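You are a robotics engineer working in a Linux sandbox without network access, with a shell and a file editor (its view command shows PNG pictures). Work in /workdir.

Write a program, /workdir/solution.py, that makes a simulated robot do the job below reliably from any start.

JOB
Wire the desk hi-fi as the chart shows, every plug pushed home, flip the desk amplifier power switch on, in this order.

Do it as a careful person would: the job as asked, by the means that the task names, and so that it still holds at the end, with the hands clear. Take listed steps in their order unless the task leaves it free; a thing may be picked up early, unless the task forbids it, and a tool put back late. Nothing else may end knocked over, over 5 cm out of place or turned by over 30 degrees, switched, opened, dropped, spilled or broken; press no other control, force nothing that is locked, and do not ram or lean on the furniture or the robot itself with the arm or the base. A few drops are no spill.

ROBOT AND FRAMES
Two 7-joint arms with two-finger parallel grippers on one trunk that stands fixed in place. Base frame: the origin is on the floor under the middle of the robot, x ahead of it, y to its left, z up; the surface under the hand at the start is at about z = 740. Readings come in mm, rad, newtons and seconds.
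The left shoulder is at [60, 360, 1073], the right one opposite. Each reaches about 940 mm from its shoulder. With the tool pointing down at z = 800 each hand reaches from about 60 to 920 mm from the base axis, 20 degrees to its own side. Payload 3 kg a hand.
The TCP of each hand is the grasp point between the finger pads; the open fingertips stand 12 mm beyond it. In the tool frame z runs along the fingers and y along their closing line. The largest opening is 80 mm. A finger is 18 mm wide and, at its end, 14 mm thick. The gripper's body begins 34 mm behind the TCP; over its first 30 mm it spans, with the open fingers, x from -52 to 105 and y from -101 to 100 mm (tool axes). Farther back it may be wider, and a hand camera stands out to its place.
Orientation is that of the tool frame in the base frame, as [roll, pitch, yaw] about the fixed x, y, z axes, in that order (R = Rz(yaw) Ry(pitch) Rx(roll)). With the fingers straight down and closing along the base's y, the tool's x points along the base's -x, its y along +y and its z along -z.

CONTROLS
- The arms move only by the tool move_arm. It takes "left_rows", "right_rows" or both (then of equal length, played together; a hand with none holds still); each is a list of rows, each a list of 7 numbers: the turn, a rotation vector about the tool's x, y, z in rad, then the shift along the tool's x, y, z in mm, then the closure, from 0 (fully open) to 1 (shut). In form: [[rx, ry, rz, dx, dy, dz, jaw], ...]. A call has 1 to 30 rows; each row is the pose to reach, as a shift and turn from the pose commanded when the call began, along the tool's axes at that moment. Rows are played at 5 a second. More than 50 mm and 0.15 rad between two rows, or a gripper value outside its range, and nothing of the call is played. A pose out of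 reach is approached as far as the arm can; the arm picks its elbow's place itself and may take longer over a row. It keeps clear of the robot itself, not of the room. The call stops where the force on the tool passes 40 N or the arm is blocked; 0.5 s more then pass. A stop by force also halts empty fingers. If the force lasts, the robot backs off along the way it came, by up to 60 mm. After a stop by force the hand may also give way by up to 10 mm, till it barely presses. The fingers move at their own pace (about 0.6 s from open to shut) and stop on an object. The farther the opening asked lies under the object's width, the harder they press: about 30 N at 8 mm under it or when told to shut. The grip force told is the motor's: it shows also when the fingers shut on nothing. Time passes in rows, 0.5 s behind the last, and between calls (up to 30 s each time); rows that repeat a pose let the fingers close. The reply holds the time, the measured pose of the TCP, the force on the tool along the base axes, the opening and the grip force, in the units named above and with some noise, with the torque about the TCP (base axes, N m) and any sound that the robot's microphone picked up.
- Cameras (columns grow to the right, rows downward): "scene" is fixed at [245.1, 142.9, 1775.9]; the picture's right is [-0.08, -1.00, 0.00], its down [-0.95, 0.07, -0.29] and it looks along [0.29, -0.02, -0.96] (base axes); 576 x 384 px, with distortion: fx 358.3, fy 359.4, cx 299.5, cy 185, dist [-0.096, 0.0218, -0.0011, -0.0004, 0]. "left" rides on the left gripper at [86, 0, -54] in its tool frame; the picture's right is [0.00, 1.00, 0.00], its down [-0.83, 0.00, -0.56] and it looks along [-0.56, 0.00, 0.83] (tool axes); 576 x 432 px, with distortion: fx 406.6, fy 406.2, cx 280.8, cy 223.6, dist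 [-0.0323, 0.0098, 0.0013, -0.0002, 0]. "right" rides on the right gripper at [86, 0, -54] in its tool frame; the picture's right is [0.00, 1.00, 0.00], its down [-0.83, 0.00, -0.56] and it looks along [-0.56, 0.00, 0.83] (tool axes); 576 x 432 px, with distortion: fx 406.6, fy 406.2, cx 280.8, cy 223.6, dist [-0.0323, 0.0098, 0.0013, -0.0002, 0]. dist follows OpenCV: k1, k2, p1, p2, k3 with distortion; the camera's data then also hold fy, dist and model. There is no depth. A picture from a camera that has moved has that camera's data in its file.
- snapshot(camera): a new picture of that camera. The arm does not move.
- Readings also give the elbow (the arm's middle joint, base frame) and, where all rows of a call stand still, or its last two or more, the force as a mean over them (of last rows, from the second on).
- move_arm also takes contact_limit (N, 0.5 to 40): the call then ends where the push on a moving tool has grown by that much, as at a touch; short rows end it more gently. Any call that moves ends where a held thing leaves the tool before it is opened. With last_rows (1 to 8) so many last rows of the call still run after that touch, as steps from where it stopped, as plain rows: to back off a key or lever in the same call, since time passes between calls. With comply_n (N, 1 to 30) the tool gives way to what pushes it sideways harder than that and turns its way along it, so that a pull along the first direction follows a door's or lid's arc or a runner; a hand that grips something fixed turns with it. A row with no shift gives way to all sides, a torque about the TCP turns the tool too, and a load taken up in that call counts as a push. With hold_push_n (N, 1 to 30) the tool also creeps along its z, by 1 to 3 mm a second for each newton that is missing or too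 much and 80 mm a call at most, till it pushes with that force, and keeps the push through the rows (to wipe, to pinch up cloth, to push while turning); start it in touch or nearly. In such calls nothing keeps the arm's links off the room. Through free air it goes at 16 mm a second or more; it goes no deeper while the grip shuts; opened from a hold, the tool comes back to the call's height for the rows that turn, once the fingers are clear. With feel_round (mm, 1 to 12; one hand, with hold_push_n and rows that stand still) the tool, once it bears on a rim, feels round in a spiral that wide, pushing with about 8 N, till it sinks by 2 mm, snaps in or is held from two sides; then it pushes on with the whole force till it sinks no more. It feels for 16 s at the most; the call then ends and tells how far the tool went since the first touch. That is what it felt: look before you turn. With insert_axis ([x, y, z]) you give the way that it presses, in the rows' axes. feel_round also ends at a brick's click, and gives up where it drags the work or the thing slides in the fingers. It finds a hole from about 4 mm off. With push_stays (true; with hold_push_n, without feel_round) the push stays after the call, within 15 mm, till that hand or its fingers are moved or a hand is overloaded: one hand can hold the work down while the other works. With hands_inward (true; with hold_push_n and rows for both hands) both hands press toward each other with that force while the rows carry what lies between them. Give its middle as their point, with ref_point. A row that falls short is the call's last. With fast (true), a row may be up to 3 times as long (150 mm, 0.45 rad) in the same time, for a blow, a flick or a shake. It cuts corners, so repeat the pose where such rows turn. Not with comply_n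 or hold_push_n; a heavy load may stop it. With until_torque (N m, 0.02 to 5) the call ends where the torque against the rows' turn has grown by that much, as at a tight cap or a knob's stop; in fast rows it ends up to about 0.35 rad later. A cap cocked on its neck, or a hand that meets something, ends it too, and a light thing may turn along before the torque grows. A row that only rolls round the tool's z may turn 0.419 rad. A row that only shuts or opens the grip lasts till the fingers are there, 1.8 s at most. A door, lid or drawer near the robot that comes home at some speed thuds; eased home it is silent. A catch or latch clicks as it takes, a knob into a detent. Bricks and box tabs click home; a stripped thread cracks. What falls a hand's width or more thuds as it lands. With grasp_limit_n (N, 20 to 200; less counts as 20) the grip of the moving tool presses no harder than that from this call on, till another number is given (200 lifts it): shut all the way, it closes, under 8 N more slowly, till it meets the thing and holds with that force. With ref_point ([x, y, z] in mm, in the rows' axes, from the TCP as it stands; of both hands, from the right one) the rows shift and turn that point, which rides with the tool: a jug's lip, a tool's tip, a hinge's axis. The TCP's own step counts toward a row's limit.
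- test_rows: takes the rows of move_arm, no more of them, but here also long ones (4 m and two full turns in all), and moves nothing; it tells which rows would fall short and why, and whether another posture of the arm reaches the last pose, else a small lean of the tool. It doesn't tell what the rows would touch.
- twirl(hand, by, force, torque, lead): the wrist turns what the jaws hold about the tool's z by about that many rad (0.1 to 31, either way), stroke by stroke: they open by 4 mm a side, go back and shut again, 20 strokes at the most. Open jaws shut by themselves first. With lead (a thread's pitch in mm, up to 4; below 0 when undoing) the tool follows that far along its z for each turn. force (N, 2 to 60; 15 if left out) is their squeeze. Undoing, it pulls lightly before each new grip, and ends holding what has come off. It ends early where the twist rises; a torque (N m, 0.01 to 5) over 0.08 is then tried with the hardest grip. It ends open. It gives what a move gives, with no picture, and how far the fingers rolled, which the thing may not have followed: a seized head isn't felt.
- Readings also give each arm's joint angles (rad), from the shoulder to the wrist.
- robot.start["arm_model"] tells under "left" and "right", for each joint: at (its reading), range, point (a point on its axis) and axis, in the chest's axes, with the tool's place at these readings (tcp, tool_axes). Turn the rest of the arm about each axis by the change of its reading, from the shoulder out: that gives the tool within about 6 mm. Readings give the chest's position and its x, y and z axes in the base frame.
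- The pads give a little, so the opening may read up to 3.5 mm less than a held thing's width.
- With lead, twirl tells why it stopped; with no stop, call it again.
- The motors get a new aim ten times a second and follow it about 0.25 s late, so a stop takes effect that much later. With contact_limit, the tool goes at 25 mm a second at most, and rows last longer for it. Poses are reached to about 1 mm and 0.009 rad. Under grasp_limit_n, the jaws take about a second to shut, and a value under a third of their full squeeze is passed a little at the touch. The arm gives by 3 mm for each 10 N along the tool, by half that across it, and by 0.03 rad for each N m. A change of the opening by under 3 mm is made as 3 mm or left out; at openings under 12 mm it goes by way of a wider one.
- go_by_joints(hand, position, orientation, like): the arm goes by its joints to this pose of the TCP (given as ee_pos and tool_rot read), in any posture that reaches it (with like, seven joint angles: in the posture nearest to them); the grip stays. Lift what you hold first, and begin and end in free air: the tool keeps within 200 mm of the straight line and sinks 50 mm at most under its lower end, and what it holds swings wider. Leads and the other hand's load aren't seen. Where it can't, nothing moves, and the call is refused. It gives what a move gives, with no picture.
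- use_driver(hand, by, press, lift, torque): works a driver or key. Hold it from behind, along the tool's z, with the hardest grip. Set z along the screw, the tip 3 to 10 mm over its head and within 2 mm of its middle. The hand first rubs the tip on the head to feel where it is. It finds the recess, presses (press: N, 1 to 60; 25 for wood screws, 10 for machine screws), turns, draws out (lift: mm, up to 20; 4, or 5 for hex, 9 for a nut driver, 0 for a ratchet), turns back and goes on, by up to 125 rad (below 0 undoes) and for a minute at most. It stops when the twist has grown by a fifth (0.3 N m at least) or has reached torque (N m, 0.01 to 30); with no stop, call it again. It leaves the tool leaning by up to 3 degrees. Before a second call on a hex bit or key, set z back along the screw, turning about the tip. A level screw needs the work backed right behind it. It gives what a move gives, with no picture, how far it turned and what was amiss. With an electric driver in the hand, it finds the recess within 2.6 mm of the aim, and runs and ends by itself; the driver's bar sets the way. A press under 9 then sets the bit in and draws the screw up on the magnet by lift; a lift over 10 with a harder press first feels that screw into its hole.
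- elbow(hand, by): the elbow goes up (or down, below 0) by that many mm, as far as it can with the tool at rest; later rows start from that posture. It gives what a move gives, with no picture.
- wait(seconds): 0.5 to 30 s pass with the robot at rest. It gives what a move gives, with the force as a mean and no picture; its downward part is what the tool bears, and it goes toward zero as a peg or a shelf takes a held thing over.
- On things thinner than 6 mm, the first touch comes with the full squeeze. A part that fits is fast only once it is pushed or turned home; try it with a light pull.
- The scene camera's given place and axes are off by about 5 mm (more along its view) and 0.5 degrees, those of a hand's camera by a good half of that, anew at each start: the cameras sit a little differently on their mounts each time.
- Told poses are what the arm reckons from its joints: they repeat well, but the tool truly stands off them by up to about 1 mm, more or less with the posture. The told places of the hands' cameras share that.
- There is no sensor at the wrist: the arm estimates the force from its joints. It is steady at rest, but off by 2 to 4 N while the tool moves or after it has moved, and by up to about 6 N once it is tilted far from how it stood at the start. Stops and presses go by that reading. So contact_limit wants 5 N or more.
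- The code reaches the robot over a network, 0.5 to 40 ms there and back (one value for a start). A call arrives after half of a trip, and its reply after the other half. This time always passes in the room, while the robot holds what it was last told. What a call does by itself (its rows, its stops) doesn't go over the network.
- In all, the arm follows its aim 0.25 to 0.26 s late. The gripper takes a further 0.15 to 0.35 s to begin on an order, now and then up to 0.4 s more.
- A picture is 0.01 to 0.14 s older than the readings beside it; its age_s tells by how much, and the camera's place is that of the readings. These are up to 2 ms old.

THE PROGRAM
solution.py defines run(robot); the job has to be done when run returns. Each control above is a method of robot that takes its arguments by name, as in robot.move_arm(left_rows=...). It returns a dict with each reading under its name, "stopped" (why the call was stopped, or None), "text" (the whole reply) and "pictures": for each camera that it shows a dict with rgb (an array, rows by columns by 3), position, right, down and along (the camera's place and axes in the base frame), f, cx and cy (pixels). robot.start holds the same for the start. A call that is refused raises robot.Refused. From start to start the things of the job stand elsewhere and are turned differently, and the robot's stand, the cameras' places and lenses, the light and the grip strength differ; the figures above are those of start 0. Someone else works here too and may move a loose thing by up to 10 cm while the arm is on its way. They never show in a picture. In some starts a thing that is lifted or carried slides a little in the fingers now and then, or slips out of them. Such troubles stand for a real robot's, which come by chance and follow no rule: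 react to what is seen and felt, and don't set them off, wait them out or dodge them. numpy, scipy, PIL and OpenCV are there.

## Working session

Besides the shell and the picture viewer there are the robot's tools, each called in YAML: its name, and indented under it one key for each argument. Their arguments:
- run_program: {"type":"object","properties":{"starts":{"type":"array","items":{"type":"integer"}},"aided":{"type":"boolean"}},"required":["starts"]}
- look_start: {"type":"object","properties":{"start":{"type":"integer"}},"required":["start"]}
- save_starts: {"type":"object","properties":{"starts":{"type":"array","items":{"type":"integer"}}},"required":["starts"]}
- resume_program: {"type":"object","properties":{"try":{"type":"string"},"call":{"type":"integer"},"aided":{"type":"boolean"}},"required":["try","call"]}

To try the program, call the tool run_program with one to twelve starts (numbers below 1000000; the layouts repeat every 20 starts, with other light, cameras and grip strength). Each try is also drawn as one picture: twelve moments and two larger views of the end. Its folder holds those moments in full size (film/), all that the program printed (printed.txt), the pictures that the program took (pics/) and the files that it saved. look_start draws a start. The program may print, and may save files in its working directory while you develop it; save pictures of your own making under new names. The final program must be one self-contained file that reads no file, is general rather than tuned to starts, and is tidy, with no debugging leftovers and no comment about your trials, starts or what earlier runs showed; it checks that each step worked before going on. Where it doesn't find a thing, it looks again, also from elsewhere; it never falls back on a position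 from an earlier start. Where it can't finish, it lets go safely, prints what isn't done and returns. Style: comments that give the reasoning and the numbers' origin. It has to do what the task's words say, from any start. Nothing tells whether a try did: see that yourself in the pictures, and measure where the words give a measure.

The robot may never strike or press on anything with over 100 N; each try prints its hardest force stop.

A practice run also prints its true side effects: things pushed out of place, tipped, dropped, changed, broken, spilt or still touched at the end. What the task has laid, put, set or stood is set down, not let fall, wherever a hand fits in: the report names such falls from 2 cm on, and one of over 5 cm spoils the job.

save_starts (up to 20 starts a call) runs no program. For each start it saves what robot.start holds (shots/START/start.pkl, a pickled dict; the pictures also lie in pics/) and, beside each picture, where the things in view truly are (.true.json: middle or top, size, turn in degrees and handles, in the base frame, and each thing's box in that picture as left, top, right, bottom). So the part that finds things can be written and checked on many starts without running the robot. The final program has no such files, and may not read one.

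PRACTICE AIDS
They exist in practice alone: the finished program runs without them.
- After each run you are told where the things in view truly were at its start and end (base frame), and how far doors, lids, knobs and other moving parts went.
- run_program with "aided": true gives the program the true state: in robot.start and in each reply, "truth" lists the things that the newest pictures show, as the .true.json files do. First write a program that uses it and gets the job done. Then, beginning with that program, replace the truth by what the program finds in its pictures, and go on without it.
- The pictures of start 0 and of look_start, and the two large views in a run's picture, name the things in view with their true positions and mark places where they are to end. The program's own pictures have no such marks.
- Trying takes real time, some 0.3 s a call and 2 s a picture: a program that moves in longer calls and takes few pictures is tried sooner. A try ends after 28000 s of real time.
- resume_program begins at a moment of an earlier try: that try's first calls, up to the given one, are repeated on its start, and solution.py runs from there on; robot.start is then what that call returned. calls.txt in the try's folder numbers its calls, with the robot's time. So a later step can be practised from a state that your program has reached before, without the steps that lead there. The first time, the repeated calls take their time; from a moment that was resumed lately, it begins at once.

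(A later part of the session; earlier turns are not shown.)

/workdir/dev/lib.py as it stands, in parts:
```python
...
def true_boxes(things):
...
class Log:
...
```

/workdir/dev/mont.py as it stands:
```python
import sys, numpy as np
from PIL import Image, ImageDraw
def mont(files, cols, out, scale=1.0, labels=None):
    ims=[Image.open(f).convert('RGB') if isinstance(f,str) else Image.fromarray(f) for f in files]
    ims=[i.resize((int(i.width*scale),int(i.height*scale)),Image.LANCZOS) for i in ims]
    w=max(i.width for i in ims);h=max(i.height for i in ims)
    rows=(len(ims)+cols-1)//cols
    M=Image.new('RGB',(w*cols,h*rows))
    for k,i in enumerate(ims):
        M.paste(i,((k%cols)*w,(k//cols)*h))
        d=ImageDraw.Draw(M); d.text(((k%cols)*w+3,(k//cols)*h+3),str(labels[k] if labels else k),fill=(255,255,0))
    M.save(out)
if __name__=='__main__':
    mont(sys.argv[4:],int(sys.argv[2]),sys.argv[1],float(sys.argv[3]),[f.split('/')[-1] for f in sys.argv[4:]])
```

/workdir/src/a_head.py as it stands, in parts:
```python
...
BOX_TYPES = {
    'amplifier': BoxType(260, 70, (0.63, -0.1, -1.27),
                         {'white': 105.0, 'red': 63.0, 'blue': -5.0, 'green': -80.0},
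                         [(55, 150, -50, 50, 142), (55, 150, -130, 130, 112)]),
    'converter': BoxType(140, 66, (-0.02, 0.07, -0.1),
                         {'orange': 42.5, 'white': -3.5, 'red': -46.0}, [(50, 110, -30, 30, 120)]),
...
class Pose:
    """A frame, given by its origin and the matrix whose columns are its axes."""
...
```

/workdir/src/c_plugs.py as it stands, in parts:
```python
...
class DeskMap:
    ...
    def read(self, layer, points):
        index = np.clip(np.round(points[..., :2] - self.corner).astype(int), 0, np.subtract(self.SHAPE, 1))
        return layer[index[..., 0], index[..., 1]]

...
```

```bash
cd /workdir && cat src/e_arm.py
```

```text
# ---------------------------------------------------------------------------------------
# Moving
# ---------------------------------------------------------------------------------------

GIVE = 0.4      # mm that the arm yields to each N of a level push


class Setback(Exception):
    """A step did not work; the hand is got clear, and the job goes on with a new look."""


class Snag(Setback):
    """A carried lead pulls on something."""


class Arm:
    """One arm with its gripper and camera."""

    def __init__(self, robot, side):
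        self.robot, self.side, self.reading = robot, side, robot.start
        self.sign = 1 if side == 'left' else -1
        self.asked = self.opening
        told = robot.start['pictures'][side]
        axes = np.array([told['right'], told['down'], told['along']], float).T
        self.mount = self.told_mount = self.pose.inverse() @ Pose(told['position'], axes)
        self.hue = None         # of the desk, as this camera shows it
        self.load = ()          # points of the held plug in the tool frame
        self.snapped = False    # whether a snap or click has been heard since this was last cleared

    @property
    def pose(self):
        return Pose(self.reading[self.side + '_ee_pos'],
                    Rotation.from_euler('xyz', self.reading[self.side + '_tool_rot']).as_matrix())

    @property
    def opening(self):
        return float(self.reading[self.side + '_opening'])

    @property
    def force(self):
        return np.array(self.reading[self.side + '_ft_force'], float)

    @property
    def joints(self):
        return np.array(self.reading[self.side + '_joint angles'], float)

    def rows(self, start, poses):
        steps = [start.inverse() @ pose for pose in poses]
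        closure = float(np.clip(1 - self.asked / 80, 0, 1))
        return [[*Rotation.from_matrix(step.axes).as_rotvec().tolist(), *step.origin.tolist(), closure]
                for step in steps]

    def play(self, rows, **options):
        self.reading = self.robot.move_arm(**{self.side + '_rows': rows}, **options)
        self.snapped |= bool(re.search(r'heard:.*(snap|click)', self.reading['text']))
        if 'left the tool' in (self.reading['stopped'] or ''):
            self.load = ()
        return self.reading['stopped']

    def move(self, *poses, step=45.0, touch=None):
        """Go through the poses, easing into each, at `step` mm a row at most.

        With touch (N) the move ends at a contact and tells so; other stops are setbacks.
        """
        start = last = self.pose
        path = []
        for pose in poses:
            shift, turning = distances(last, pose)
            shares = np.linspace(0, 1, 2 + int(1.5 * max(shift / step, turning / 0.14)))[1:]
            path += between(last, pose, shares if touch else shares * shares * (3 - 2 * shares))
            last = pose
        path += [last] * (not touch)       # a picture may be 0.14 s old, so end at rest
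        while path:
            part, path = path[:30], path[30:]
            stopped = self.play(self.rows(start, part), **({'contact_limit': touch} if touch else {}))
            if stopped and touch and 'force' in stopped:
                return True
            if stopped:
                raise Setback(stopped)
            start = part[-1]
        shift, turning = distances(self.pose, last)
        if shift > 12 or turning > 0.1:
            raise Setback(f'the {self.side} hand fell short of its aim')
        return False

    def travel(self, boxes, goal, opening=None):
        """Go to a pose by a way that keeps the hand and its load off the boxes."""
        self.asked = self.asked if opening is None else opening
        points = np.vstack([hand_points(self.opening, self.load), hand_points(max(self.asked, self.opening))])
        way = route(boxes, self.pose, goal, points)
        if len(self.load):
            self.carry(*way)
        else:       # slowly among the boxes, in case one is not where it was seen
            self.move(*way, step=45.0 if min(self.pose.origin[2], goal.origin[2]) > DESK + 220 else 25.0)

    def carry(self, *poses):
        """Move a lead. The lightest box slides from some 15 N on, so a pull of 9 ends it."""
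        if self.move(*poses, step=20.0, touch=9.0):
            raise Snag('the lead has caught on something')

    def unwind(self, goal):
        """Go by joints to a pose high up, in the posture of the start: over many moves the joints wind up."""
        like = np.array(self.robot.start[self.side + '_joint angles'])
        if abs(self.joints - like)[[0, 2, 4]].max() > 0.9 and self.pose.origin[2] > DESK + 260:
            self.reading = self.robot.go_by_joints(
                hand=self.side, position=goal.origin.tolist(), like=like.tolist(),
                orientation=Rotation.from_matrix(goal.axes).as_euler('xyz').tolist())

    def reaches(self, *poses):
        """test_rows also counts on a wrist turned over, which the arm does not find on its way.

        Without that, the arm model lets the fingers lean outwards by 27 on the desk at 460
        from the shoulder, and by 0.08 less for each mm nearer, 0.09 more for each mm higher.
        """
        for pose in poses:
            outwards = pose.origin[:2] - (60, 360 * self.sign)
            reach = np.linalg.norm(outwards)
            lean = np.degrees(np.arcsin(pose.axes[:2, 2] @ outwards / reach))
            if lean > 27 + 0.08 * (reach - 460) + 0.09 * (pose.origin[2] - DESK - 15):
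                return False
        text = self.robot.test_rows(**{self.side + '_rows': self.rows(self.pose, poses)})['text']
        return text.startswith('every row is in reach')

    def grip(self, opening):
        """Work the jaws alone; the rows outlast their delay (0.75 s) and their travel."""
        self.asked = opening
        if self.play(self.rows(self.pose, [self.pose] * 4)):
            raise Setback(self.reading['stopped'])

    def release(self):
        self.load = ()
        self.grip(max(self.opening + 13, PINCH_OPENING))

    def lower(self, goal):
        """Go down to a pose, the last 18 mm by feel; tells how far above it the hand ended.

        Jaws that move while they bear on a cord wedge it under a fingertip, so after any
        touch the hand rises till it bears on nothing.
        """
        if self.pose.origin[2] > goal.origin[2] + 19:
            self.move(goal.shifted(18 * UP), step=20.0)
        free = self.force[2]
        touched = self.move(goal, step=5.0, touch=6.0)
        for _ in range(5):
            push = self.force[2] - free
            if not touched and push < 3.5:
                break
            self.move(self.pose.shifted(UP * (0.8 + 0.3 * max(push, 0))))      # the arm gives 0.3 mm per N
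            touched = False
        return self.pose.origin[2] - goal.origin[2]

    def push(self, inward, way, free, height):
        """Push in short steps till something snaps or clicks, then ease off.

        The hand goes no further than `way`, and pushes no harder than 28 over `free`: plugs
        and switches take 25 at most. A plug jams when it is cocked by 5, and the hand sinks
        as it pushes. So each step makes for `height` and gives way to side forces.
        """
        def beyond(force, limit):
            return force - np.clip(force, -limit, limit)

        start, left = self.pose.origin, np.cross(UP, inward)
        for _ in range(50):
            force, rest = self.force - free, way - (self.pose.origin - start) @ inward
            if self.snapped or -force @ inward > 28 or rest < 0.5:
                break
            rise = np.clip(height - self.pose.origin[2], -2, 2) + GIVE * beyond(force[2], 6)
            self.move(self.pose.shifted(min(2.0, rest + 0.5, GIVE * (31 + force @ inward)) * inward
                                        + rise * UP + GIVE * beyond(force @ left, 2.5) * left))
        self.move(self.pose.shifted(0.8 * GIVE * ((self.force - free) @ inward) * inward))

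    def view(self):
        picture = self.robot.snapshot(camera=self.side)['pictures'][self.side]
        return View(picture, self.pose, self.mount, self.opening, self.hue)
```

```bash
cd /workdir && cat src/f_job.py
```

```text
# ---------------------------------------------------------------------------------------
# The job
# ---------------------------------------------------------------------------------------

class Job:
    """A socket is named by (colour, name of its box)."""

    def __init__(self, robot):
        self.robot = robot
        self.arms = {side: Arm(robot, side) for side in ('left', 'right')}
        self.arm = self.arms['right']
        self.boxes = {}
        self.loose = {colour: [] for colour in CHART}       # where plugs were last seen lying
        self.edge = -np.inf             # x of the desk's front edge, once it has been seen
        self.troubles = Counter()       # setbacks so far, by socket
        self.entangled = set()          # sockets whose plug is to be drawn free by its cord first
        self.failed_grasps = []
        self.missed_plug = Pose([0, 0, 0])
        self.picked_at = None
        self.switched_on = False

    # -- hands ---------------------------------------------------------------------------

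    def park(self, arm):
        """High up before its own shoulder, out of the other hand's way."""
        rest = tool_pose([400, 390 * arm.sign, 1080], 0, 0)
        if distances(arm.pose, rest)[0] > 20:
            self.attempt(arm.travel, self.boxes, rest, 80)
            self.attempt(arm.unwind, rest)

    def use(self, arm):
        self.arm = arm
        self.park(self.other_arm)
        return arm

    @property
    def other_arm(self):
        return self.arms['left' if self.arm.side == 'right' else 'right']

    def arm_for(self, place):
        """Both hands reach to 50 past the middle; more of the sockets lie on the left."""
        return self.arms['left' if place[1] > 20 else 'right']

    def get_clear(self):
        """After a setback: lay what is held back where it was, and rise off the desk by feel."""
        arm = self.arm
        if len(arm.load):
            self.attempt(self.set_down, self.picked_at)
        if arm.asked == 0:
            arm.release()
        for back in (15, 50, 0):
            rise = HOVER + 20 - arm.pose.origin[2]
            if rise < 5 or not arm.move(arm.pose.shifted([-back, 0, rise]), step=10.0, touch=9.0):
                return self.park(arm)

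    # -- looking -------------------------------------------------------------------------

    def face_x(self, place):
        """x of the foremost box face within the hand's half width of a place."""
        gaps = {box: abs(box.pose.origin[1] - place[1]) - box.type.width / 2 for box in self.boxes.values()}
        return min(box.pose.origin[0] for box, gap in gaps.items() if gap <= max(100, min(gaps.values())))

    def survey(self, names):
        """Find boxes from high up, where each camera sees 700 mm of the row; else from other places."""
        missing = list(names)
        for x, left_y, right_y in ((410, 300, -200), (470, 450, -330), (350, 200, -90)):
            views = []
            for side, y in (('right', right_y), ('left', left_y)):
                self.arms[side].travel(self.boxes, tool_pose([x, y, 1080], 0, 5), 80)
                views.append(self.arms[side].view())
            for name in list(missing):
                box = self.boxes.get(name) or Box(name, None)
                empty = [colour for colour in box.type.sockets if colour not in box.filled]
                pose = find_box(views, name, empty, [other for other in self.boxes.values() if other is not box])
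                if pose:
                    box.pose, self.boxes[name] = pose, box
                    missing.remove(name)
            if not missing:
                return
        raise Setback('not found: ' + ', '.join(missing))

    def calibrate(self, arm):
        """Look at the desk and the pads against it; elsewhere if leads behind them spoil their outline."""
        for y in (300, 360, 420, 240):
            y *= arm.sign
            arm.travel(self.boxes, tool_pose([self.face_x([0, y]) - 150, y, 900], 0, -30), 80)
            view = arm.view()
            arm.hue, mount = view.hue, calibrate_mount(view.picture, arm.told_mount, arm.opening)
            if mount:
                arm.mount = mount
                return
        print(f'The {arm.side} camera is used as told: its pads did not show clearly.')

    def look_down(self, place):
        """Map the desk from 320 above a place, and note the plugs. The hand stays 40 over the speakers."""
        arm = self.arm if place[1] * self.arm.sign > -70 else self.use(self.other_arm)
        poses = [tool_pose([x, place[1], DESK + 230], 0, -28)
                 for x in np.clip(place[0] + 35, 380, self.face_x(place) - 60) - np.arange(0, 200, 30)]
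        pose = next(filter(arm.reaches, poses), None)
        if not pose:
            return None
        arm.travel(self.boxes, pose, 80)
        desk = DeskMap(arm.view(), self.boxes, place)
        self.edge = desk.edge or self.edge
        for colour in CHART:
            seen = desk.plugs(colour) if self.open_sockets(colour) else []
            places = [place, *(plug.origin for plug in seen)]
            kept = [plug for plug in self.loose[colour]
                    if not desk.shows(plug) and np.linalg.norm((places - plug.origin)[:, :2], axis=1).min() > 30]
            self.loose[colour] = seen + kept
        return desk

    def look_for_plugs(self, offsets):
        """Look before the sockets, from left to right, for as long as a plug of their colour is missing."""
        places = []
        for offset, (colour, name) in itertools.product(offsets, self.open_sockets()):
            place = self.boxes[name].socket(colour).origin + [*offset, 0]
            if (len(self.loose[colour]) < len(self.open_sockets(colour))
                    and all(np.linalg.norm(place - other) > 100 for other in places)):
                places.append(place)
                self.look_down(place)

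    def known_plugs(self):
        """The lying plug for each open socket, shared out so that no cord will cross itself."""
        known = {}
        for colour in CHART:
            sockets = self.open_sockets(colour)
            plugs = self.loose[colour][:len(sockets)]
            if len(plugs) == 2:
                left = plugs[0].axes[:, 1] + plugs[1].axes[:, 1] + [0, 0.5, 0]
                plugs.sort(key=lambda plug: -plug.origin @ left)
            elif plugs:
                sockets.sort(key=lambda socket: distances(self.boxes[socket[1]].socket(colour), plugs[0])[0])
            known.update(zip(sockets, plugs))
        return known

    def look_at_socket(self, socket, aside=0.0):
        """From so near that what is left of the camera's error counts for little."""
        self.arm.travel(self.boxes, tool_pose(socket([-62, aside, 60]), socket.heading, 8),
                        None if len(self.arm.load) else 80)
        return self.arm.view()

    def locate_socket(self, colour, box, from_afar=True):
        """Measure the socket anew, with the hand that will fill it; tells whether it showed."""
        for aside in (0, 25, -25):
            socket = measure_socket(self.look_at_socket(box.socket(colour), aside), box, colour)
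            if socket:
                box.place(colour, socket)
                return True
        if from_afar:
            arm = self.arm
            self.survey([box.name])
            self.use(arm)
        return from_afar and self.locate_socket(colour, box, False)

    def locate_plug(self, colour, box):
        """The pose of the plug in a socket; None if the socket shows empty. The box is placed anew by either."""
        for aside in (0, 25, -25):
            view = self.look_at_socket(box.socket(colour), aside)
            socket = measure_socket(view, box, colour)
            if socket:
                box.place(colour, socket)
                return None
            plug = fit_plugged(view, colour, box.seat(colour))
            if plug:
                mouth = Pose(plug([KINDS[colour].seat, 0, 0]), box.pose.axes)
                box.place(colour, along_face(view, box, colour, mouth))
                return plug
        return box.seat(colour)      # cords hide both; pressing will tell

    # -- moving plugs --------------------------------------------------------------------

    def choose_grasp(self, desk, colour, plug, box):
        """The best grasp that a hand reaches and that has not failed before; else None."""
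        def cost(grasp):
            return grasp.cost + sum(15 for tool in self.failed_grasps
                                    if distances(tool, grasp.tool)[0] < 5 and distances(tool, grasp.tool)[1] < 0.1)

        # Reach depends on the hand's turn, so only the best grasp of each is asked about.
        grasps = sorted(plan_grasps(desk, colour, plug, box.seat(colour)), key=cost, reverse=True)
        grasps = sorted({(*grasp.tool.axes[:, 2].round(3), grasp.firm): grasp for grasp in grasps}.values(), key=cost)
        at_socket = tool_pose(box.socket(colour)([-20, 0, 8]), box.pose.heading, KINDS[colour].tilt)
        for firm, arm, grasp in itertools.product((True, False), (self.arm, self.other_arm), grasps):
            poses = [grasp.tool.shifted(45 * UP), grasp.tool] + [at_socket] * firm
            if (grasp.firm or not firm) and self.use(arm).reaches(*poses):
                return grasp._replace(firm=firm)
        return None

    def take(self, colour, plug, grasp):
        """Grasp a lying plug; gives its pose in the tool frame, and whether the fingers got right down."""
        arm, kind, tool = self.arm, KINDS[colour], grasp.tool
        arm.travel(self.boxes, tool.shifted(UP * (HOVER - tool.origin[2])), max(grasp.opening, 40))
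        # The plug may have been moved meanwhile. From here its side shows better than from
        # above, but a raised plug looks further ahead than it is.
        seen = fit_plug(arm.view(), colour, plug, (8, 4, 0, 6, 0), (1, 0.7, 1, 3, 1), doubts=(2, 3, 1, 5, 1))
        # If it is missed twice in one place, it has stayed there and only a cord hides it.
        if not seen and distances(plug, self.missed_plug)[0] > 4:
            self.missed_plug = plug
            raise Setback(f'the {colour} plug does not show where it was')
        x, y, _ = plug.inverse()((seen or plug).origin)
        shift = plug.axes @ [np.clip(x, -2, 1), y, 0]
        placed, tool = plug.shifted(shift), tool.shifted(shift)
        arm.grip(grasp.opening)
        self.failed_grasps.append(tool)
        short = arm.lower(tool)
        if tool([0, 0, 12.2])[2] + short > DESK + 12:
            raise Setback(f'the fingers met something above the {colour} plug')
        arm.grip(0)
        # The pads give, so a plug reads up to 3.5 under its width.
        if not kind.width - 4 < arm.opening < kind.width + 1:
            arm.grip(grasp.opening)
            raise Setback(f'the fingers did not close squarely on the {colour} plug')
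        self.failed_grasps.pop()
        self.loose[colour].remove(plug)
        along = (placed.origin - arm.pose.origin) @ ahead(arm.pose.heading)
        x, y, _ = arm.pose.origin + along * ahead(arm.pose.heading)
        held = arm.pose.inverse() @ Pose([x, y, LYING], turn(arm.pose.heading))
        arm.load, self.picked_at = [held(part) for part in plug_parts(kind)], arm.pose
        return held, short < 2

    def lift(self, height, covered):
        """Up to a height, first backing out from under a cord, a box's edge or a plug in it."""
        arm = self.arm
        points = hand_points(arm.opening, arm.load)
        for back in (30, 50) if covered else (0, 15, 30, 50):
            out = arm.pose.shifted(-back * ahead(arm.pose.heading) + UP * min(back, 5))
            rise = between(out, out.shifted(UP * (height - out.origin[2])), np.linspace(0, 1, 8))
            if clearance(self.boxes, np.array([pose(points) for pose in rise])).min() > 4:
                break
        arm.carry(*[out] * (back > 0), rise[-1])

    def set_down(self, tool):
        """Lay the held plug on the desk and let go of it."""
        arm = self.arm
        if arm.pose.origin[2] > tool.origin[2] + 15:
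            arm.travel(self.boxes, tool.shifted(30 * UP))
        arm.lower(tool.shifted(UP))
        arm.release()
        arm.move(arm.pose.shifted(UP * (HOVER - arm.pose.origin[2])), step=15.0)

    def drag(self, desk, colour, plug, box):
        """Draw a plug to a free spot by its cord, under any that lie over it; False if there is no way."""
        drags = plan_drags(desk, colour, plug, box.seat(colour))
        for arm, (pinch, *way) in itertools.product((self.arm, self.other_arm), drags):
            if self.use(arm).reaches(pinch.shifted(45 * UP), pinch, *way):
                break
        else:
            return False
        arm.travel(self.boxes, pinch.shifted(UP * (HOVER - pinch.origin[2])), PINCH_OPENING)
        if arm.lower(pinch) > 3:
            raise Setback(f'the fingers met something above the {colour} cord')
        arm.grip(0)
        if arm.opening < 0.4:
            raise Setback(f'the fingers missed the {colour} cord')
        self.loose[colour].clear()
        arm.carry(*way)
        self.set_down(way[-1].shifted(-4 * UP))
        return True

    # -- plugging in ---------------------------------------------------------------------

    def measure_hold(self, colour, box, held, aside):
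        """The plug's pose in the fingers, seen before its socket against the desk; None if hidden.

        The plug points down here, its tip still some 10 over the cords that hang from sockets.
        """
        arm, socket = self.arm, box.socket(colour)
        x = min(socket.origin[0], self.face_x(socket.origin) + 10) - 100
        arm.travel(self.boxes, tool_pose([x, socket.origin[1] + aside, HOVER + 12], socket.heading, -12))
        view = arm.view()
        plug = fit_held_plug(view, colour, view.tool @ held)
        return plug and view.tool.inverse() @ plug

    def feel_in(self, kind, home, rise, beyond):
        """Bring the held plug's pin to its hole, aiming `rise` higher, and push, to `beyond` past home at most.

        Tells whether it went in; if not, the hand backs off.
        """
        def gap():
            return (home.origin - arm.pose.origin) @ inward

        arm, inward, aim, height = self.arm, ahead(home.heading), home.shifted(rise * UP), home.origin[2] + 0.5
        arm.travel(self.boxes, aim.shifted(-(kind.pin + 22) * inward))
        arm.carry(aim.shifted(-(kind.pin + 8) * inward))
        free, arm.snapped = arm.force, False
        # The face's distance is the least sure of all measures, to about 5.
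        arm.move(aim.shifted(min(beyond, 5) * inward), step=1.5, touch=6.0)
        # A socket grips the last 0.7 of a pin, so a touch at its full length is one on the rim.
        if gap() < 0.95 * kind.pin:
            arm.push(inward, gap() + beyond, free, height)
        if not arm.snapped and gap() > 0.6 * kind.pin:
            sank = arm.play(arm.rows(arm.pose, [arm.pose] * 10), hold_push_n=10, feel_round=4,
                            insert_axis=(inward @ arm.pose.axes).tolist())
            arm.push(inward, min(gap() + beyond, np.inf if sank else 7), free, height)
        if not arm.snapped and gap() < 0.6 * kind.pin and gap() + beyond > 2:       # jammed, mostly by drooping
            arm.push(inward, gap() + beyond, free, height + 2)
        return arm.snapped or beyond < 0 and gap() + beyond < 2

    def insert(self, colour, box, gripped, ringed):
        """Put the held plug into its socket and let go of it.

        Within the ring of another lead it goes straight there, so as not to lift that ring.
        """
        arm, kind = self.arm, KINDS[colour]
        for go, (aside, rise) in enumerate(((0, 0), (15, -2), (-15, 2))):
            if go:      # a failed push may have shifted the box
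                self.locate_socket(colour, box, False)
            held = self.measure_hold(colour, box, gripped, aside) if go or not ringed else None
            if arm.opening < kind.width - 4:
                arm.load = ()
                raise Setback(f'the {colour} plug slipped out of the fingers')
            if not held and go:     # at first it may only be a cord lying across that hides it
                raise Setback(f'the {colour} plug has turned in the fingers')
            held, seat = held or gripped, box.seat(colour)
            arm.load = [held(part) for part in plug_parts(kind)]
            home = seat @ held.inverse()
            hand = home(hand_points(arm.opening))
            room = clearance(self.boxes, hand)
            if room < -kind.spare or home(HAND_HULL)[:, 2].min() < DESK + 15:
                raise Setback(f'the {colour} plug sits too askew in the fingers')
            # If the hand would meet a box first, it stops short, and the plug is pressed home afterwards.
            entered = self.feel_in(kind, home, rise, headway(self.boxes, box, hand) if room > 0.5 else room - 1.5)
            slid = max((arm.pose.origin - home.origin) @ seat.axes[:, 0], 0)
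            box.pose = box.pose.shifted(slid * seat.axes[:, 0])
            # A plug that withstands a light pull is in its socket, if not yet home.
            if entered or arm.move(arm.pose.shifted(-25 * seat.axes[:, 0]), step=2.5, touch=7.0):
                box.filled.add(colour)
                return self.let_go()
        raise Setback(f'the {colour} plug did not find its socket')

    def let_go(self):
        arm = self.arm
        arm.release()
        arm.move(arm.pose.shifted(-4 * ahead(arm.pose.heading) + 30 * UP), step=15.0)

    def press_home(self, colour, box, plug, rise):
        """Push on the back of a plug's body, the fingers shut on its strain relief; tells whether it was there."""
        arm, kind, inward = self.arm, KINDS[colour], box.pose.axes[:, 0]
        # The fingers' leading corners, 13 ahead of the TCP and 8 under it, come down 3 behind the body.
        back = plug([kind.rear - 3, 0, 0])
        tool = tool_pose(back - 13 * inward + 7 * UP, box.pose.heading, kind.tilt)
        arm.travel(self.boxes, tool.shifted(30 * UP), 24)
        if arm.lower(tool) > 4:
            raise Setback(f'the fingers met something above the {colour} plug')
        arm.snapped = False
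        arm.grip(0)
        found, start = arm.opening > 0.4, arm.pose.origin
        if found:
            # Held level, the plug has the 3 and up to its pin's length to go before the box slides.
            way = min(3 + kind.pin + SLIDE, headway(self.boxes, box, tool(hand_points(arm.opening))))
            arm.push(inward, way, arm.force, start[2] + SOCKET_HEIGHT - back[2] + rise)
            box.pose = box.pose.shifted(max((arm.pose.origin - start) @ inward - 3, 0) * inward)
        self.let_go()
        return found

    def confirm(self, colour, box, snapped=True):
        """See that a plug is in its socket, and press it till it has snapped; strike it off if it has gone.

        The last 3 of its way do not show, but a plug that withstands four straight presses is home.
        """
        for rise in (0.5, 2.5, -1.5, 1.5, None):
            plug = self.locate_plug(colour, box)
            if plug and (snapped or rise is None):
                return
            if not (plug and self.press_home(colour, box, plug, rise)):
                box.filled.remove(colour)
                raise Setback(f'the {colour} plug is not in the {box.name}')
            snapped = self.arm.snapped

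    def connect(self, desk, colour, plug, box, grasp):
        """Take a plug to its socket, or to a free spot if it does not sit firmly enough for that."""
        if grasp.firm and not self.locate_socket(colour, box):
            raise Setback(f'the {colour} socket of the {box.name} does not show')
        held, deep = self.take(colour, plug, grasp)
        if grasp.firm and deep:
            ringed = is_ringed(hanging_cords(self.boxes, filled_sockets(self.boxes)), plug.origin)
            self.lift(SOCKET_HEIGHT + 8 if ringed else HOVER, grasp.covered)
            self.insert(colour, box, held, ringed)
            self.confirm(colour, box, self.arm.snapped)
        else:
            self.lift(HOVER, grasp.covered)
            spots = [spot @ held.inverse() for spot in free_spots(desk, colour, plug, box.seat(colour))[:10]]
            self.set_down(next(filter(self.arm.reaches, spots), self.picked_at))

    # -- the steps in their order --------------------------------------------------------

    def open_sockets(self, colour=None):
        """The empty sockets from left to right, of one colour or of all."""
        sockets = [(own, box.name) for box in self.boxes.values() for own in box.type.sockets
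                   if own not in box.filled and colour in (own, None)]
        return sorted(sockets, key=lambda socket: -self.boxes[socket[1]].socket(socket[0]).origin[1])

    def recover_plugs(self):
        """No plug lies where plugs should: search more widely, and last in the sockets themselves."""
        self.look_for_plugs([(-130, 0), (-260, 0), (-130, -160), (-130, 160), (-280, -190), (-280, 190)])
        if self.known_plugs():
            return
        colour, name = min(self.open_sockets(), key=lambda socket: self.troubles[socket])
        self.troubles[colour, name] += 1
        box = self.boxes[name]
        self.use(self.arm_for(box.socket(colour).origin))
        if self.locate_socket(colour, box, False):
            raise Setback(f'no {colour} plug is to be seen')
        box.filled.add(colour)
        self.confirm(colour, box, False)

    def wire_next(self):
        """Fill the socket that least hinders the rest; if no plug lies free, move one to where it will."""
        def in_view(key):
            return bool(desk and desk.centres(plugs[key]))

        def cost(key):
            # The long blue cord can hang over the desk's edge, and a nudge then sends it all to the floor.
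            urgency = 3 * (key[0] == 'blue') * ramp(plugs[key].origin[0] - self.edge, 140, 50)
            # Each look changes the costs a little, so a plug in view is favoured more with every look.
            return (hindrances[key] - urgency + 0.4 * self.troubles[key] + 1.5 * put_off[key]
                    + 0.15 * (1 + looks[key]) * (not in_view(key)))

        self.look_for_plugs([(-150, -80), (-260, -80)])
        desk, put_off, looks = None, Counter(), Counter()
        for _ in range(30):
            plugs = self.known_plugs()
            if not plugs:
                return self.recover_plugs()
            hindrances = rank_sockets(self.boxes, plugs)
            socket = min(plugs, key=cost)
            colour, box, plug = socket[0], self.boxes[socket[1]], plugs[socket]
            seat = box.seat(colour).origin
            if not in_view(socket):
                looks[socket] += 1
                self.use(self.arm_for(seat))
                desk = self.look_down(plug.origin)
                continue
            self.use(self.arm_for(seat))
            grasp = self.choose_grasp(desk, colour, plug, box)
            stuck = (not grasp or socket in self.entangled
                     or is_trapped(hanging_cords(self.boxes, filled_sockets(self.boxes)), plug.origin, seat))
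            put_off[socket] += 1
            if (stuck or not grasp.firm) and put_off[socket] == 1:
                continue
            try:
                self.entangled.discard(socket)
                if stuck and self.drag(desk, colour, plug, box):
                    return
                if grasp:
                    return self.connect(desk, colour, plug, box, grasp)
            except Setback as trouble:
                self.troubles[socket] += 1
                if not stuck and (isinstance(trouble, Snag) or self.troubles[socket] % 3 == 0):
                    self.entangled.add(socket)
                raise
        raise Setback('no plug can be got at')

    def check_wiring(self):
        """Look at every plug once more: a later cord may have pulled at it."""
        for box in sorted(self.boxes.values(), key=lambda box: -box.pose.origin[1]):
            for colour in sorted(box.filled, key=lambda colour: -box.type.sockets[colour]):
                self.use(self.arm_for(box.socket(colour).origin))
                self.confirm(colour, box)

    def lamp_is_lit(self):
        """Lit, the pilot lamp's 95 mm2 outshine the desk; unlit, all round it is darker by 0.5."""
        amplifier = self.boxes['amplifier'].pose
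        view = self.look_at_socket(amplifier @ Pose(SWITCH_PIVOT - [20, 0, 0]))
        around = amplifier(LAMP + grid(np.arange(-10, 11), np.arange(-10, 11), [0]))
        return (view.tone_at(around)[:, 2] > 0.1).sum() > 30

    def flip_switch(self):
        """Push the lever away with the back of a shut finger, till it clicks.

        The hand is turned a quarter, so that its width does not meet the right speaker.
        """
        amplifier = self.boxes['amplifier'].pose
        pivot, inward = amplifier(SWITCH_PIVOT), amplifier.axes[:, 0]
        arm = self.use(self.arm_for(pivot))
        if not self.lamp_is_lit():
            # The fingertips pass 8 over the pivot and meet the lever with the TCP 20 before it.
            start = tool_pose(pivot - 27 * inward + 20.5 * UP, amplifier.heading - 90, 0)
            arm.travel(self.boxes, start.shifted(-40 * inward + 15 * UP), 0)
            arm.move(start, step=15.0)
            arm.snapped = False
            arm.push(inward, 25, arm.force, start.origin[2])
            arm.move(start.shifted(-20 * inward + 15 * UP), step=15.0)
            if not self.lamp_is_lit():
                raise Setback('the pilot lamp has not come on')
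        self.switched_on = True

    def step(self):
        if len(self.boxes) < len(BOX_TYPES):
            self.survey([name for name in BOX_TYPES if name not in self.boxes])
            for arm in self.arms.values():
                self.calibrate(arm)
        elif self.open_sockets():
            self.wire_next()
        else:
            self.check_wiring()
            self.flip_switch()

    def attempt(self, action, *arguments):
        try:
            action(*arguments)
            return True
        except (Setback, self.robot.Refused) as trouble:
            print('Setback:', trouble)
            return False

    def run(self):
        setbacks = 0
        for _ in range(60):     # twelve steps would do; the rest is for moving plugs and new tries
            if self.switched_on or setbacks >= 20:
                break
            if not self.attempt(self.step):
                setbacks += 1
                self.attempt(self.get_clear)
        for arm in self.arms.values():
            self.attempt(self.park, arm)
        for colour, name in self.open_sockets():
            print(f'Not done: the {colour} plug is not in the {name}.')
        print('Wired and switched on.' if self.switched_on else 'Not done: the amplifier is not switched on.')


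def run(robot):
    Job(robot).run()
```

```bash
cd /workdir && cat dev/build.py dev/wrap.py dev/m_full.py dev/lib.py; cat /tmp/t.sh /tmp/s.py /tmp/fe3.py; ls runs | tail -30
```

```text
import sys,glob
src=''.join(open(f).read() for f in sorted(glob.glob('/workdir/src/[a-z]_*.py')))
if len(sys.argv)>1 and sys.argv[1]=='final': out=src
else:
    main=open(sys.argv[1]).read() if len(sys.argv)>1 else 'def MAIN(job): job.run()\n'
    out=src+"\n\nQUIET=('look_down','look_at_socket','locate_socket','calibrate','survey','lift','let_go','confirm','connect','insert','check_wiring','wire_next','look_for_plugs')\nTRACED=QUIET+('choose_grasp','take','set_down','measure_hold','feel_in','locate_plug','flip_switch','press_home','lamp_is_lit','get_clear','drag','recover_plugs')\n"+main+open('/workdir/dev/wrap.py').read()
compile(out,'solution.py','exec'); open('/workdir/solution.py','w').write(out); print(len(src.split('\n')),'lines')


# ======== development wrapper ========
import pickle as _pk, time as _tm, traceback as _tb, functools as _ft
_LOG=[]; _OUT=open('trace.txt','w'); _STATE={}
def _say(*a): print(*a,file=_OUT,flush=True)
def _fmt(x):
    if isinstance(x,Pose): return f'P({x.origin[0]:.1f},{x.origin[1]:.1f},{x.origin[2]:.1f} h{x.heading:.0f} p{-np.degrees(np.arcsin(x.axes[2,0])):.0f})'
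    if isinstance(x,Box): return x.name
    if isinstance(x,Grasp): return f'G(c{x.cost:.0f} {_fmt(x.tool)} o{x.opening:.0f} {"F" if x.firm else "loose"}{" cov" if x.covered else ""})'
    if isinstance(x,(tuple,list)): return '['+' '.join(_fmt(y) for y in x[:4])+']'
    if isinstance(x,(float,np.floating)): return f'{x:.1f}'
    if isinstance(x,np.ndarray): return str(x.round(1)) if x.size<5 else '.'
    if isinstance(x,(str,int,bool,np.bool_,type(None))): return str(x)
    return '.'
class _Robot:
    def __init__(s,r): s.r=r; s.start=r.start; s.Refused=r.Refused; s.n=0; s.truth={}
    def __getattr__(s,name):
        def call(**k):
            out=getattr(s.r,name)(**k); s.n+=1
            e={a:b for a,b in out.items() if a!='pictures'}; e['call']=name; e['n']=s.n; e['stack']=list(_STACK)
            e['pictures']={c:{a:(cv2.imencode('.png',b)[1] if a=='rgb' else b) for a,b in p.items()} for c,p in out.get('pictures',{}).items()}
            e['args']={a:b for a,b in k.items() if 'rows' not in a}
            _LOG.append(e)
            if name!='test_rows' and (out.get('stopped') or 'heard' in out['text']):
                extra=[l for l in out['text'].split('\n') if l.startswith(('heard','the '))]
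                _say(f'   #{s.n} {_STACK[-1:]} {str(out.get("stopped"))[:150]} {extra}')
            elif name=='test_rows' and not out['text'].startswith('every'): _say(f'   #{s.n} reach: {out["text"][:110]}')
            return out
        return call
_STACK=[]
def _trace(owner,name,quiet=False):
    f=getattr(owner,name)
    @_ft.wraps(f)
    def g(self,*a,**k):
        _STACK.append(name); n0=_STATE['r'].n
        try: out=f(self,*a,**k)
        except Setback as e: _say(f'#{n0}-{_STATE["r"].n} {name} {" ".join(_fmt(x) for x in a)} !! {e}'); raise
        finally: _STACK.pop()
        if not quiet: _say(f'#{n0}-{_STATE["r"].n} {name} {" ".join(_fmt(x) for x in a)} -> {_fmt(out)}')
        _LOG.append({'event':name,'n':_STATE['r'].n,'args':[_plain(x) for x in a],'out':_plain(out),'side':_STATE['job'].arm.side,
                     'boxes':{n:(_plain(b.pose),{c:_plain(b.seat(c)) for c in b.filled}) for n,b in _STATE['job'].boxes.items()},
                     'loose':{c:[_plain(p) for p in l] for c,l in _STATE['job'].loose.items()},'mounts':{n:(_plain(x.told_mount),_plain(x.mount)) for n,x in _STATE['job'].arms.items()}})
        return out
    setattr(owner,name,g)
def _plain(x):
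    if isinstance(x,Pose): return ('pose',x.origin,x.axes)
    if isinstance(x,Box): return x.name
    if isinstance(x,(tuple,list)): return [_plain(y) for y in x]
    return x if isinstance(x,(float,int,str,bool,np.ndarray,np.generic)) else None
for _n in TRACED:
    if hasattr(Job,_n): _trace(Job,_n,_n in QUIET)
_push0=Arm.push
def _push(self,inward,way,free,height):
    n0=_STATE['r'].n; _STACK.append('push')
    try: out=_push0(self,inward,way,free,height)
    finally: _STACK.pop()
    F=[round(float((free-np.array(e[self.side+'_ft_force']))@inward)) for e in _LOG if 'call' in e and e['n']>=n0 and self.side+'_ft_force' in e]
    _say(f'   push {F} {self.snapped}'); return out
Arm.push=_push
def run(robot):
    r=_STATE['r']=_Robot(robot); t0=_tm.time()
    _LOG.append({'call':'start','n':0,'stack':[],**{a:b for a,b in robot.start.items() if a!='pictures'},'pictures':{}})
    try:
        job=_STATE['job']=Job(r)
        MAIN(job)
    except Exception: print(_tb.format_exc()[-1500:]); _say(_tb.format_exc())
    finally:
        _pk.dump(_LOG,open('log.pkl','wb'))
        print('calls',r.n,'robot time',max(e.get('time',0) for e in _LOG),'real',round(_tm.time()-t0))
def MAIN(job):
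    setbacks=0
    for _ in range(30):
        if job.switched_on or setbacks>=6: break
        if not job.attempt(job.step): setbacks+=1; job.attempt(job.get_clear)
    for arm in job.arms.values(): job.attempt(job.park,arm)
    print('ON' if job.switched_on else ['NOT DONE']+job.open_sockets())
import sys, glob, pickle, json, re
sys.path.insert(0,'/workdir/dev')
exec(compile(''.join(open(f).read() for f in sorted(glob.glob('/workdir/src/[a-z]_*.py'))),'SRC','exec'))
from mont import mont
_A=np.arcsin(.5627)
NOM=Pose([86,0,-54],np.array([[0,1,0],[-np.cos(_A),0,-np.sin(_A)],[-np.sin(_A),0,np.cos(_A)]]).T)
def rtool(r,h): return Pose(r[h+'_ee_pos'],Rotation.from_euler('xyz',r[h+'_tool_rot']).as_matrix())
TN={'amplifier':'desk amplifier','converter':'desk converter','player':'desk disc player','left speaker':'left desk speaker','right speaker':'right desk speaker'}
def true_boxes(things):
    T={t['name']:t for t in things}; out={}
    for n,k in TN.items():
        if k in T:
            h=T[k]['yaw']+90; o=np.array(T[k]['centre'])-75*ahead(h); o[2]=SOCKET_HEIGHT; out[n]=Pose(o,turn(h))
    sw=T.get('desk amplifier power switch')
    if sw and 'amplifier' not in out:
        h=np.degrees(np.arctan2(-sw['axis'][0],sw['axis'][1])); out['amplifier']=Pose(np.array(sw['pivot'])-turn(h)@SWITCH_PIVOT,turn(h))
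    return out
def gam(im,g=.7): return (255*(np.nan_to_num(im).clip(0,255)/255.)**g).astype(np.uint8)
class Log:
    def __init__(s,run):
        s.dir=sorted(glob.glob(f'/workdir/runs/{run}'))[-1]; L=pickle.load(open(s.dir+'/log.pkl','rb'))
        s.calls=[e for e in L if 'call' in e]; s.events=[e for e in L if 'event' in e]
        s.mounts={h:[Pose(*m[1:]) for m in ms] for h,ms in s.events[-1]['mounts'].items()}
    def reading(s,n,key='left_ee_pos'):
        while key not in s.calls[n]: n-=1
        return s.calls[n]
    def snaps(s,what=None): return [e['n'] for e in s.calls if e['call']=='snapshot' and (what is None or what in e['stack'])]
    def picture(s,n):
        (h,p),=s.calls[n]['pictures'].items(); return h,{**p,'rgb':cv2.imdecode(p['rgb'],1)}
    def view(s,n):
        h,p=s.picture(n); told,m=s.mounts[h]
        if not hasattr(s,'hues'):
            s.hues={}
            for k in s.snaps('calibrate'):
                g,q=s.picture(k); s.hues[g]=View(q,rtool(s.reading(k),g),m,80).hue
        return View(p,rtool(s.reading(n),h),m,s.reading(n)[h+'_opening'],None if 'survey' in s.calls[n]['stack'] and n<20 else s.hues.get(h))
    def boxes(s,n):
        e=[e for e in s.events if e['n']<=n and len(e['boxes'])==5][-1]; B={}
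        for k,(p,f) in e['boxes'].items(): B[k]=Box(k,Pose(*p[1:])); B[k].filled=set(f)
        return B
    def plugs(s,n,colour=''):
        return [(t['name'].split()[0],Pose(t['centre'],turn(t['yaw']+90,90-t['tilt']))) for t in s.calls[n].get('truth',[]) if 'plug' in t['name'] and t['name'].startswith(colour)]
    def image(s,n,g=.7): return gam(s.picture(n)[1]['rgb'],g)
def unp(x): return Pose(*x[1:]) if isinstance(x,tuple) and x[0]=='pose' else x
def draw(im,v,colour,pose,col=(0,255,255),k=1):
    P=plug_outline(v,KINDS[colour],pose)[0]
    for q in v.project(pose(P)): cv2.circle(im,tuple(((q+.5)*k-.5).round().astype(int).tolist()),0 if k==1 else 1,col,-1)
def fp(p): return f'({p.origin[0]:.1f},{p.origin[1]:.1f},{p.origin[2]:.1f} h{p.heading:.0f} p{-np.degrees(np.arcsin(p.axes[2,0])):.0f})'
#!/bin/bash
# compact trace
cd /workdir
sed -e 's/; the commanded pose.*$//' -e 's/stopped in row [0-9]* (\(.\)[a-z]* hand)/\1/' -e 's/,747.0//g' -e 's/ p-\?0)/)/g' -e 's/\.[0-9]\([,) ]\)/\1/g' -e 's/the force on the tool changed by as much as was asked/touch/' -e 's/, / /g' runs/$1/trace.txt | grep -v -e " connect " -e " wire_next " -e " insert " -e get_clear -e "None \['heard: snap" -e "feel_in'\] .: touch" | sed -E -e 's/^(#[0-9-]+ take) .* (->|!!)/\1 \2/' -e 's/^(#[0-9-]+ (measure_hold|feel_in)) .* (->|!!)/\1 \3/' -e 's/ choose_grasp \./ CG/' -e 's/sticks_out [a-z ]*->/out/' -e 's/measure_hold/mh/' -e 's/^ +//' -e 's/^#([0-9]+)-[0-9]+/#\1/'| cut -c1-130 | awk '{if ($0 ~ / CG /) printf "\n"; printf "%s | ", $0}'; echo
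import sys
exec(open('/workdir/dev/lib.py').read())
L=Log(sys.argv[1]); a,b=int(sys.argv[2]),int(sys.argv[3])
N=[n for n in L.snaps() if a<=n<=b]
if len(sys.argv)>4: N=[n for n in N if any(w in L.calls[n]['stack'] for w in sys.argv[4].split(','))]
mont([L.image(n)[::-1,::-1].copy() for n in N],3,'view/a.png',0.8 if len(N)<=9 else .66,[f"{n} {L.calls[n]['stack'][-1]}" for n in N])
exec(open('/workdir/dev/lib.py').read())
from multiprocessing import Pool
def one(r):
    L=Log(r[5:]); out=[]
    for e in [e for e in L.events if e['event'] in('sticks_out',)]:
        c,bn=e['args'][:2]; n=e['n']
        B=L.boxes(n); box=B[bn]; v=L.view(n); seat=box.seat(c)
        P=[p for _,p in L.plugs(n,c) if p.origin[2]>768 and np.linalg.norm(p.origin-seat.origin)<30]
        if not P: continue
        s=measure_socket(v,box,c); f=fit_plugged(v,c,seat); k=KINDS[c]
        if s or not f: out.append((r[5:],n,c,bn,'OPEN' if s else 'nofit')); continue
        pit=lambda p:-np.degrees(np.arcsin(p.axes[2,0]))
        TB=true_boxes([t for t in L.calls[n]['truth'] if 'switch' not in t['name']])
        h=along_face(v,box,c,Pose(f([k.seat,0,0]),box.pose.axes)).heading
        out.append((r[5:],n,c,bn,[*(f([k.rear-3,0,0])-P[0]([k.rear-3,0,0])),pit(f),pit(P[0]),h-TB[bn].heading if bn in TB else np.nan]))
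    return out
A=[x for o in Pool(2).map(one,sorted(glob.glob('runs/01[45]*'))) for x in o]
print([x for x in A if isinstance(x[4],str)])
for k in (PHONO,BANANA):
    X=[x for x in A if not isinstance(x[4],str) and KINDS[x[2]] is k]; E=np.array([x[4] for x in X])
    print(len(E),np.nanmean(E,0).round(2),np.nanstd(E,0).round(2),np.nanmax(abs(E),0).round(1))
    for x in X:
        if abs(x[4][4])>3.5 or abs(x[4][0])>4.5 or abs(x[4][5])>3: print(x[:4],np.round(x[4],1))
011_start7
012_start0
012_start4
013_start13
014_start1
014_start11
014_start13
014_start15
014_start17
014_start18
014_start19
014_start3
014_start4
014_start6
014_start7
014_start8
015_start10
015_start12
015_start14
015_start15
015_start16
015_start18
015_start19
015_start2
015_start5
015_start6
015_start8
015_start9
016_start14
017_start14
```

```bash
cd /workdir && cat > /tmp/hd.py <<'E'
exec(open('/workdir/dev/lib.py').read())
from multiprocessing import Pool
def one(r):
    L=Log(r[5:]); out=[]
    for e in [e for e in L.events if e['event']=='locate_socket' and e['out']]:
        c,bn=e['args'][:2]; n=e['n']
        TB=true_boxes([t for t in L.calls[n]['truth'] if 'switch' not in t['name']])
        if bn not in TB: continue
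        p=Pose(*e['boxes'][bn][0][1:]); y=BOX_TYPES[bn].sockets[c]
        out.append((r[5:],n,c,bn,len(e['boxes'][bn][1]),p.heading-TB[bn].heading,*(p([0,y,0])-TB[bn]([0,y,0]))[:2]))
    return out
A=[x for o in Pool(2).map(one,sorted(glob.glob('runs/01[45]*'))) for x in o]
for bn in BOX_TYPES:
  for k in range(4):
    E=np.array([x[5:] for x in A if x[3]==bn and x[4]==k])
    if len(E): print(bn,k,len(E),E.mean(0).round(1),E.std(0).round(1),abs(E).max(0).round(1))
print([ (x[:5],round(x[5],1)) for x in A if abs(x[5])>2.5])
E
python3 /tmp/hd.py
```

```text
amplifier 0 17 [-0.1 -0.5  0. ] [0.6 1.3 0.6] [1.4 4.  1.3]
amplifier 1 16 [ 0.2 -0.5 -0. ] [0.7 1.3 0.6] [1.8 4.  1.5]
amplifier 2 16 [ 0.2 -0.7 -0.1] [0.9 0.8 0.5] [2.9 2.5 1.1]
amplifier 3 11 [-0.3 -0.3 -0.2] [0.4 0.8 0.5] [1.2 1.5 1.1]
converter 0 22 [ 0.1 -1.1 -0.3] [0.2 0.9 0.6] [0.4 2.7 2. ]
converter 1 21 [ 0.  -0.8 -0.5] [0.3 0.9 0.8] [0.6 2.5 1.9]
converter 2 20 [ 0.  -1.1 -0.4] [0.3 1.1 0.7] [0.8 4.  1.8]
player 0 21 [-0.2 -1.6 -0.5] [1.1 2.2 2. ] [ 4.9 10.8  9.1]
left speaker 0 17 [-0.5 -1.2 -0.2] [1.3 0.8 0.8] [2.7 3.  2.6]
right speaker 0 22 [ 0.4 -0.4  0. ] [1.6 0.9 0.5] [3.9 2.5 0.9]
[(('014_start13', 137, 'green', 'right speaker', 0), 3.9), (('014_start4', 136, 'blue', 'left speaker', 0), -2.7), (('015_start14', 472, 'orange', 'player', 0), -4.9), (('015_start18', 89, 'white', 'amplifier', 2), 2.9)]
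```

```bash
cd /workdir && /tmp/t.sh 015_start16; cat runs/015_start16/printed.txt | head -20; python3 /tmp/s.py 015_start16 0 430 look_down
```

```text
#22 CG blue P(528,-5 h-4) amplifier -> G(c0 P(519,-5,755 h-4 p27) o48 F) | #25 take -> [P(-3,-0,12 h-0 p-27) True] | #32 mh -> P(-3,-0,12 h-0 p-27) | push [2 6 9 12 13 13 2] True | #34 feel_in -> [True True] | #45 out -0.6 | 
#52 CG red P(548,92 h-18) amplifier -> G(c0 P(543,94,755 h-18 p22) o30 F) | #55 take -> [P(-2,0,10 h0 p-22) True] | #62 mh -> P(-2,0,10 h0 p-22) | push [0 6 7 9 9 11 1] True | #64 feel_in -> [True True] | #75 out 0.5 | 
#80 CG white P(544,191 h35) amplifier -> G(c66 P(539,188,758 h35 p5) o30 loose) | 
#85 CG green P(552,-126 h-14) amplifier -> G(c2 P(541,-123,755 h-14 p27) o48 F) | #88 take -> [P(-6,0,13 h0 p-27) True] | #95 mh -> P(-6,0,13 h0 p-27) | push [0 7 8 6 9 13 17 21 18 2] True | #97 feel_in -> [True True] | #111 out -0.3 | 
#117 CG white P(543,191 h35) amplifier -> G(c66 P(539,188,758 h35 p5) o30 loose) | 
#122 CG green P(529,-240 h-40) right speaker -> G(c7 P(515,-229,755 h-40 p27) o48 F) | #125 take -> [P(-11,0,15 h0 p-27) True] | #132 mh -> P(-11,0,15 h0 p-27) | push [0 6 9 12 13 14 0] True | #134 feel_in -> [True True] | #145 out -0.0 | 
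#151 CG white P(543,191 h35) amplifier -> G(c66 P(538,188,758 h35 p5) o30 loose) | 
#155 CG white P(498,305 h43) converter -> G(c0 P(494,301,755 h43 p22) o30 F) | #158 take -> [P(-1,-0,10 h-0 p-22) True] | #165 mh -> P(-1,-0,10 h-0 p-22) | push [0 4 9 11 14 14 15 2] True | #167 feel_in -> [True True] | #179 out 1.8 | 
#184 CG white P(576,187 h34) amplifier -> G(c69 P(571,184,758 h24 p5) o34 loose) | 
#188 CG orange P(515,373 h-1) converter -> G(c0 P(509,373,755 h-1 p22) o30 F) | #191 take -> [P(-2,0,9 h0 p-22) True] | #198 mh -> P(-2,0,9 h0 p-22) | push [1 6 9 12 15 17 14 2] True | #200 feel_in -> [True True] | #212 out 0.3 | 
#220 CG orange P(511,429 h63) player -> G(c0 P(509,424,755 h63 p22) o30 F) | #223 take -> [P(-2,0,10 h0 p-22) True] | #230 mh -> P(-2,0,10 h0 p-22) | push [0 6 6 10 9 9 1] True | #232 feel_in -> [True True] | #243 out 0.1 | 
#248 CG white P(576,187 h33) amplifier -> G(c71 P(571,184,758 h23 p5) o34 loose) | 
#252 CG blue P(568,557 h-4) left speaker -> G(c8 P(550,559,755 h-4 p27) o48 F) | #255 take -> [P(-12,0,15 h0 p-27) True] | #262 mh -> P(-12,0,15 h0 p-27) | push [-2 5 8 11 13 12 2] True | #264 feel_in -> [True True] | #275 out -0.7 | 
#280 CG white P(576,187 h33) amplifier -> G(c69 P(571,184,758 h23 p5) o34 loose) | 
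#281 CG white P(576,187 h33) amplifier -> G(c69 P(571,184,758 h23 p5) o34 loose) | #282 take -> [P(-4,0,11 h0 p-5) True] | #290 set_down P(566,122,758 h1 p5) -> None | 
#301 CG red P(608,98 h-35) converter -> None | 
#301 CG red P(608,98 h-35) converter -> None | #307 set_down P(472,145,754 h96 p5) -> None | #301 drag . red P(608,98 h-35) converter -> True | 
#316 CG red P(610,115 h-31) converter -> None | 
#316 CG red P(610,115 h-31) converter -> None | #322 ['drag'] l: touch | #316 drag . red P(610,115 h-31) converter !! the lead has caught on something | 
#332 CG red P(613,110 h-30) converter -> None | 
#332 CG red P(613,110 h-30) converter -> None | #338 ['drag'] l: touch | #332 drag . red P(613,110 h-30) converter !! the lead has caught on something | 
#347 CG red P(608,113 h-27) converter -> G(c98 P(597,116,760 h-7 p22) o31 loose) | 
#348 CG white P(626,125 h-4) amplifier -> None | 
#348 CG red P(608,113 h-27) converter -> G(c98 P(597,116,760 h-7 p22) o31 loose) | #355 ['take'] l: the force on the tool passed its limit at 66 N (the readings are from after the stop) | #349 take !! l: the force on the tool passed its limit at 66 N (the readings are from after the stop) | 
#362 CG red P(605,93 h-36) converter -> None | 
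#362 CG white P(627,109 h-10) amplifier -> None | 
#362 CG red P(605,93 h-36) converter -> None | #368 ['drag'] l: touch | #362 drag . red P(605,93 h-36) converter !! the lead has caught on something | 
#379 CG red P(608,106 h-31) converter -> None | 
#379 CG white P(627,116 h-11) amplifier -> None | 
#379 CG red P(608,106 h-31) converter -> None | #385 set_down P(467,152,754 h64 p5) -> None | #379 drag . red P(608,106 h-31) converter -> True | 
#394 CG red P(604,126 h-19) converter -> G(c84 P(593,130,760 h-19 p22) o30 loose) | 
#395 CG white P(627,137 h0) amplifier -> None | 
#395 CG red P(604,126 h-19) converter -> G(c84 P(593,130,760 h-19 p22) o30 loose) | #396 take !! the fingers did not close squarely on the red plug | 
#408 CG white P(626,119 h-12) amplifier -> None | 
#408 CG red P(605,111 h-30) converter -> G(c90 P(594,116,760 h-20 p22) o33 loose) | 
#409 CG white P(626,119 h-12) amplifier -> None | #409 drag . white P(626,119 h-12) amplifier -> False | 
#409 CG red P(605,111 h-30) converter -> G(c90 P(594,116,760 h-20 p22) o33 loose) | #410 take !! the fingers did not close squarely on the red plug | 
Setback: the lead has caught on something
Setback: the lead has caught on something
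Setback: stopped in row 1 (left hand): the force on the tool passed its limit at 66 N (the readings are from after the stop); the commanded pose is now the measured one
Setback: the lead has caught on something
Setback: the fingers did not close squarely on the red plug
Setback: the fingers did not close squarely on the red plug
['NOT DONE', ('red', 'converter'), ('white', 'amplifier')]
calls 420 robot time 640.9 real 1008
```

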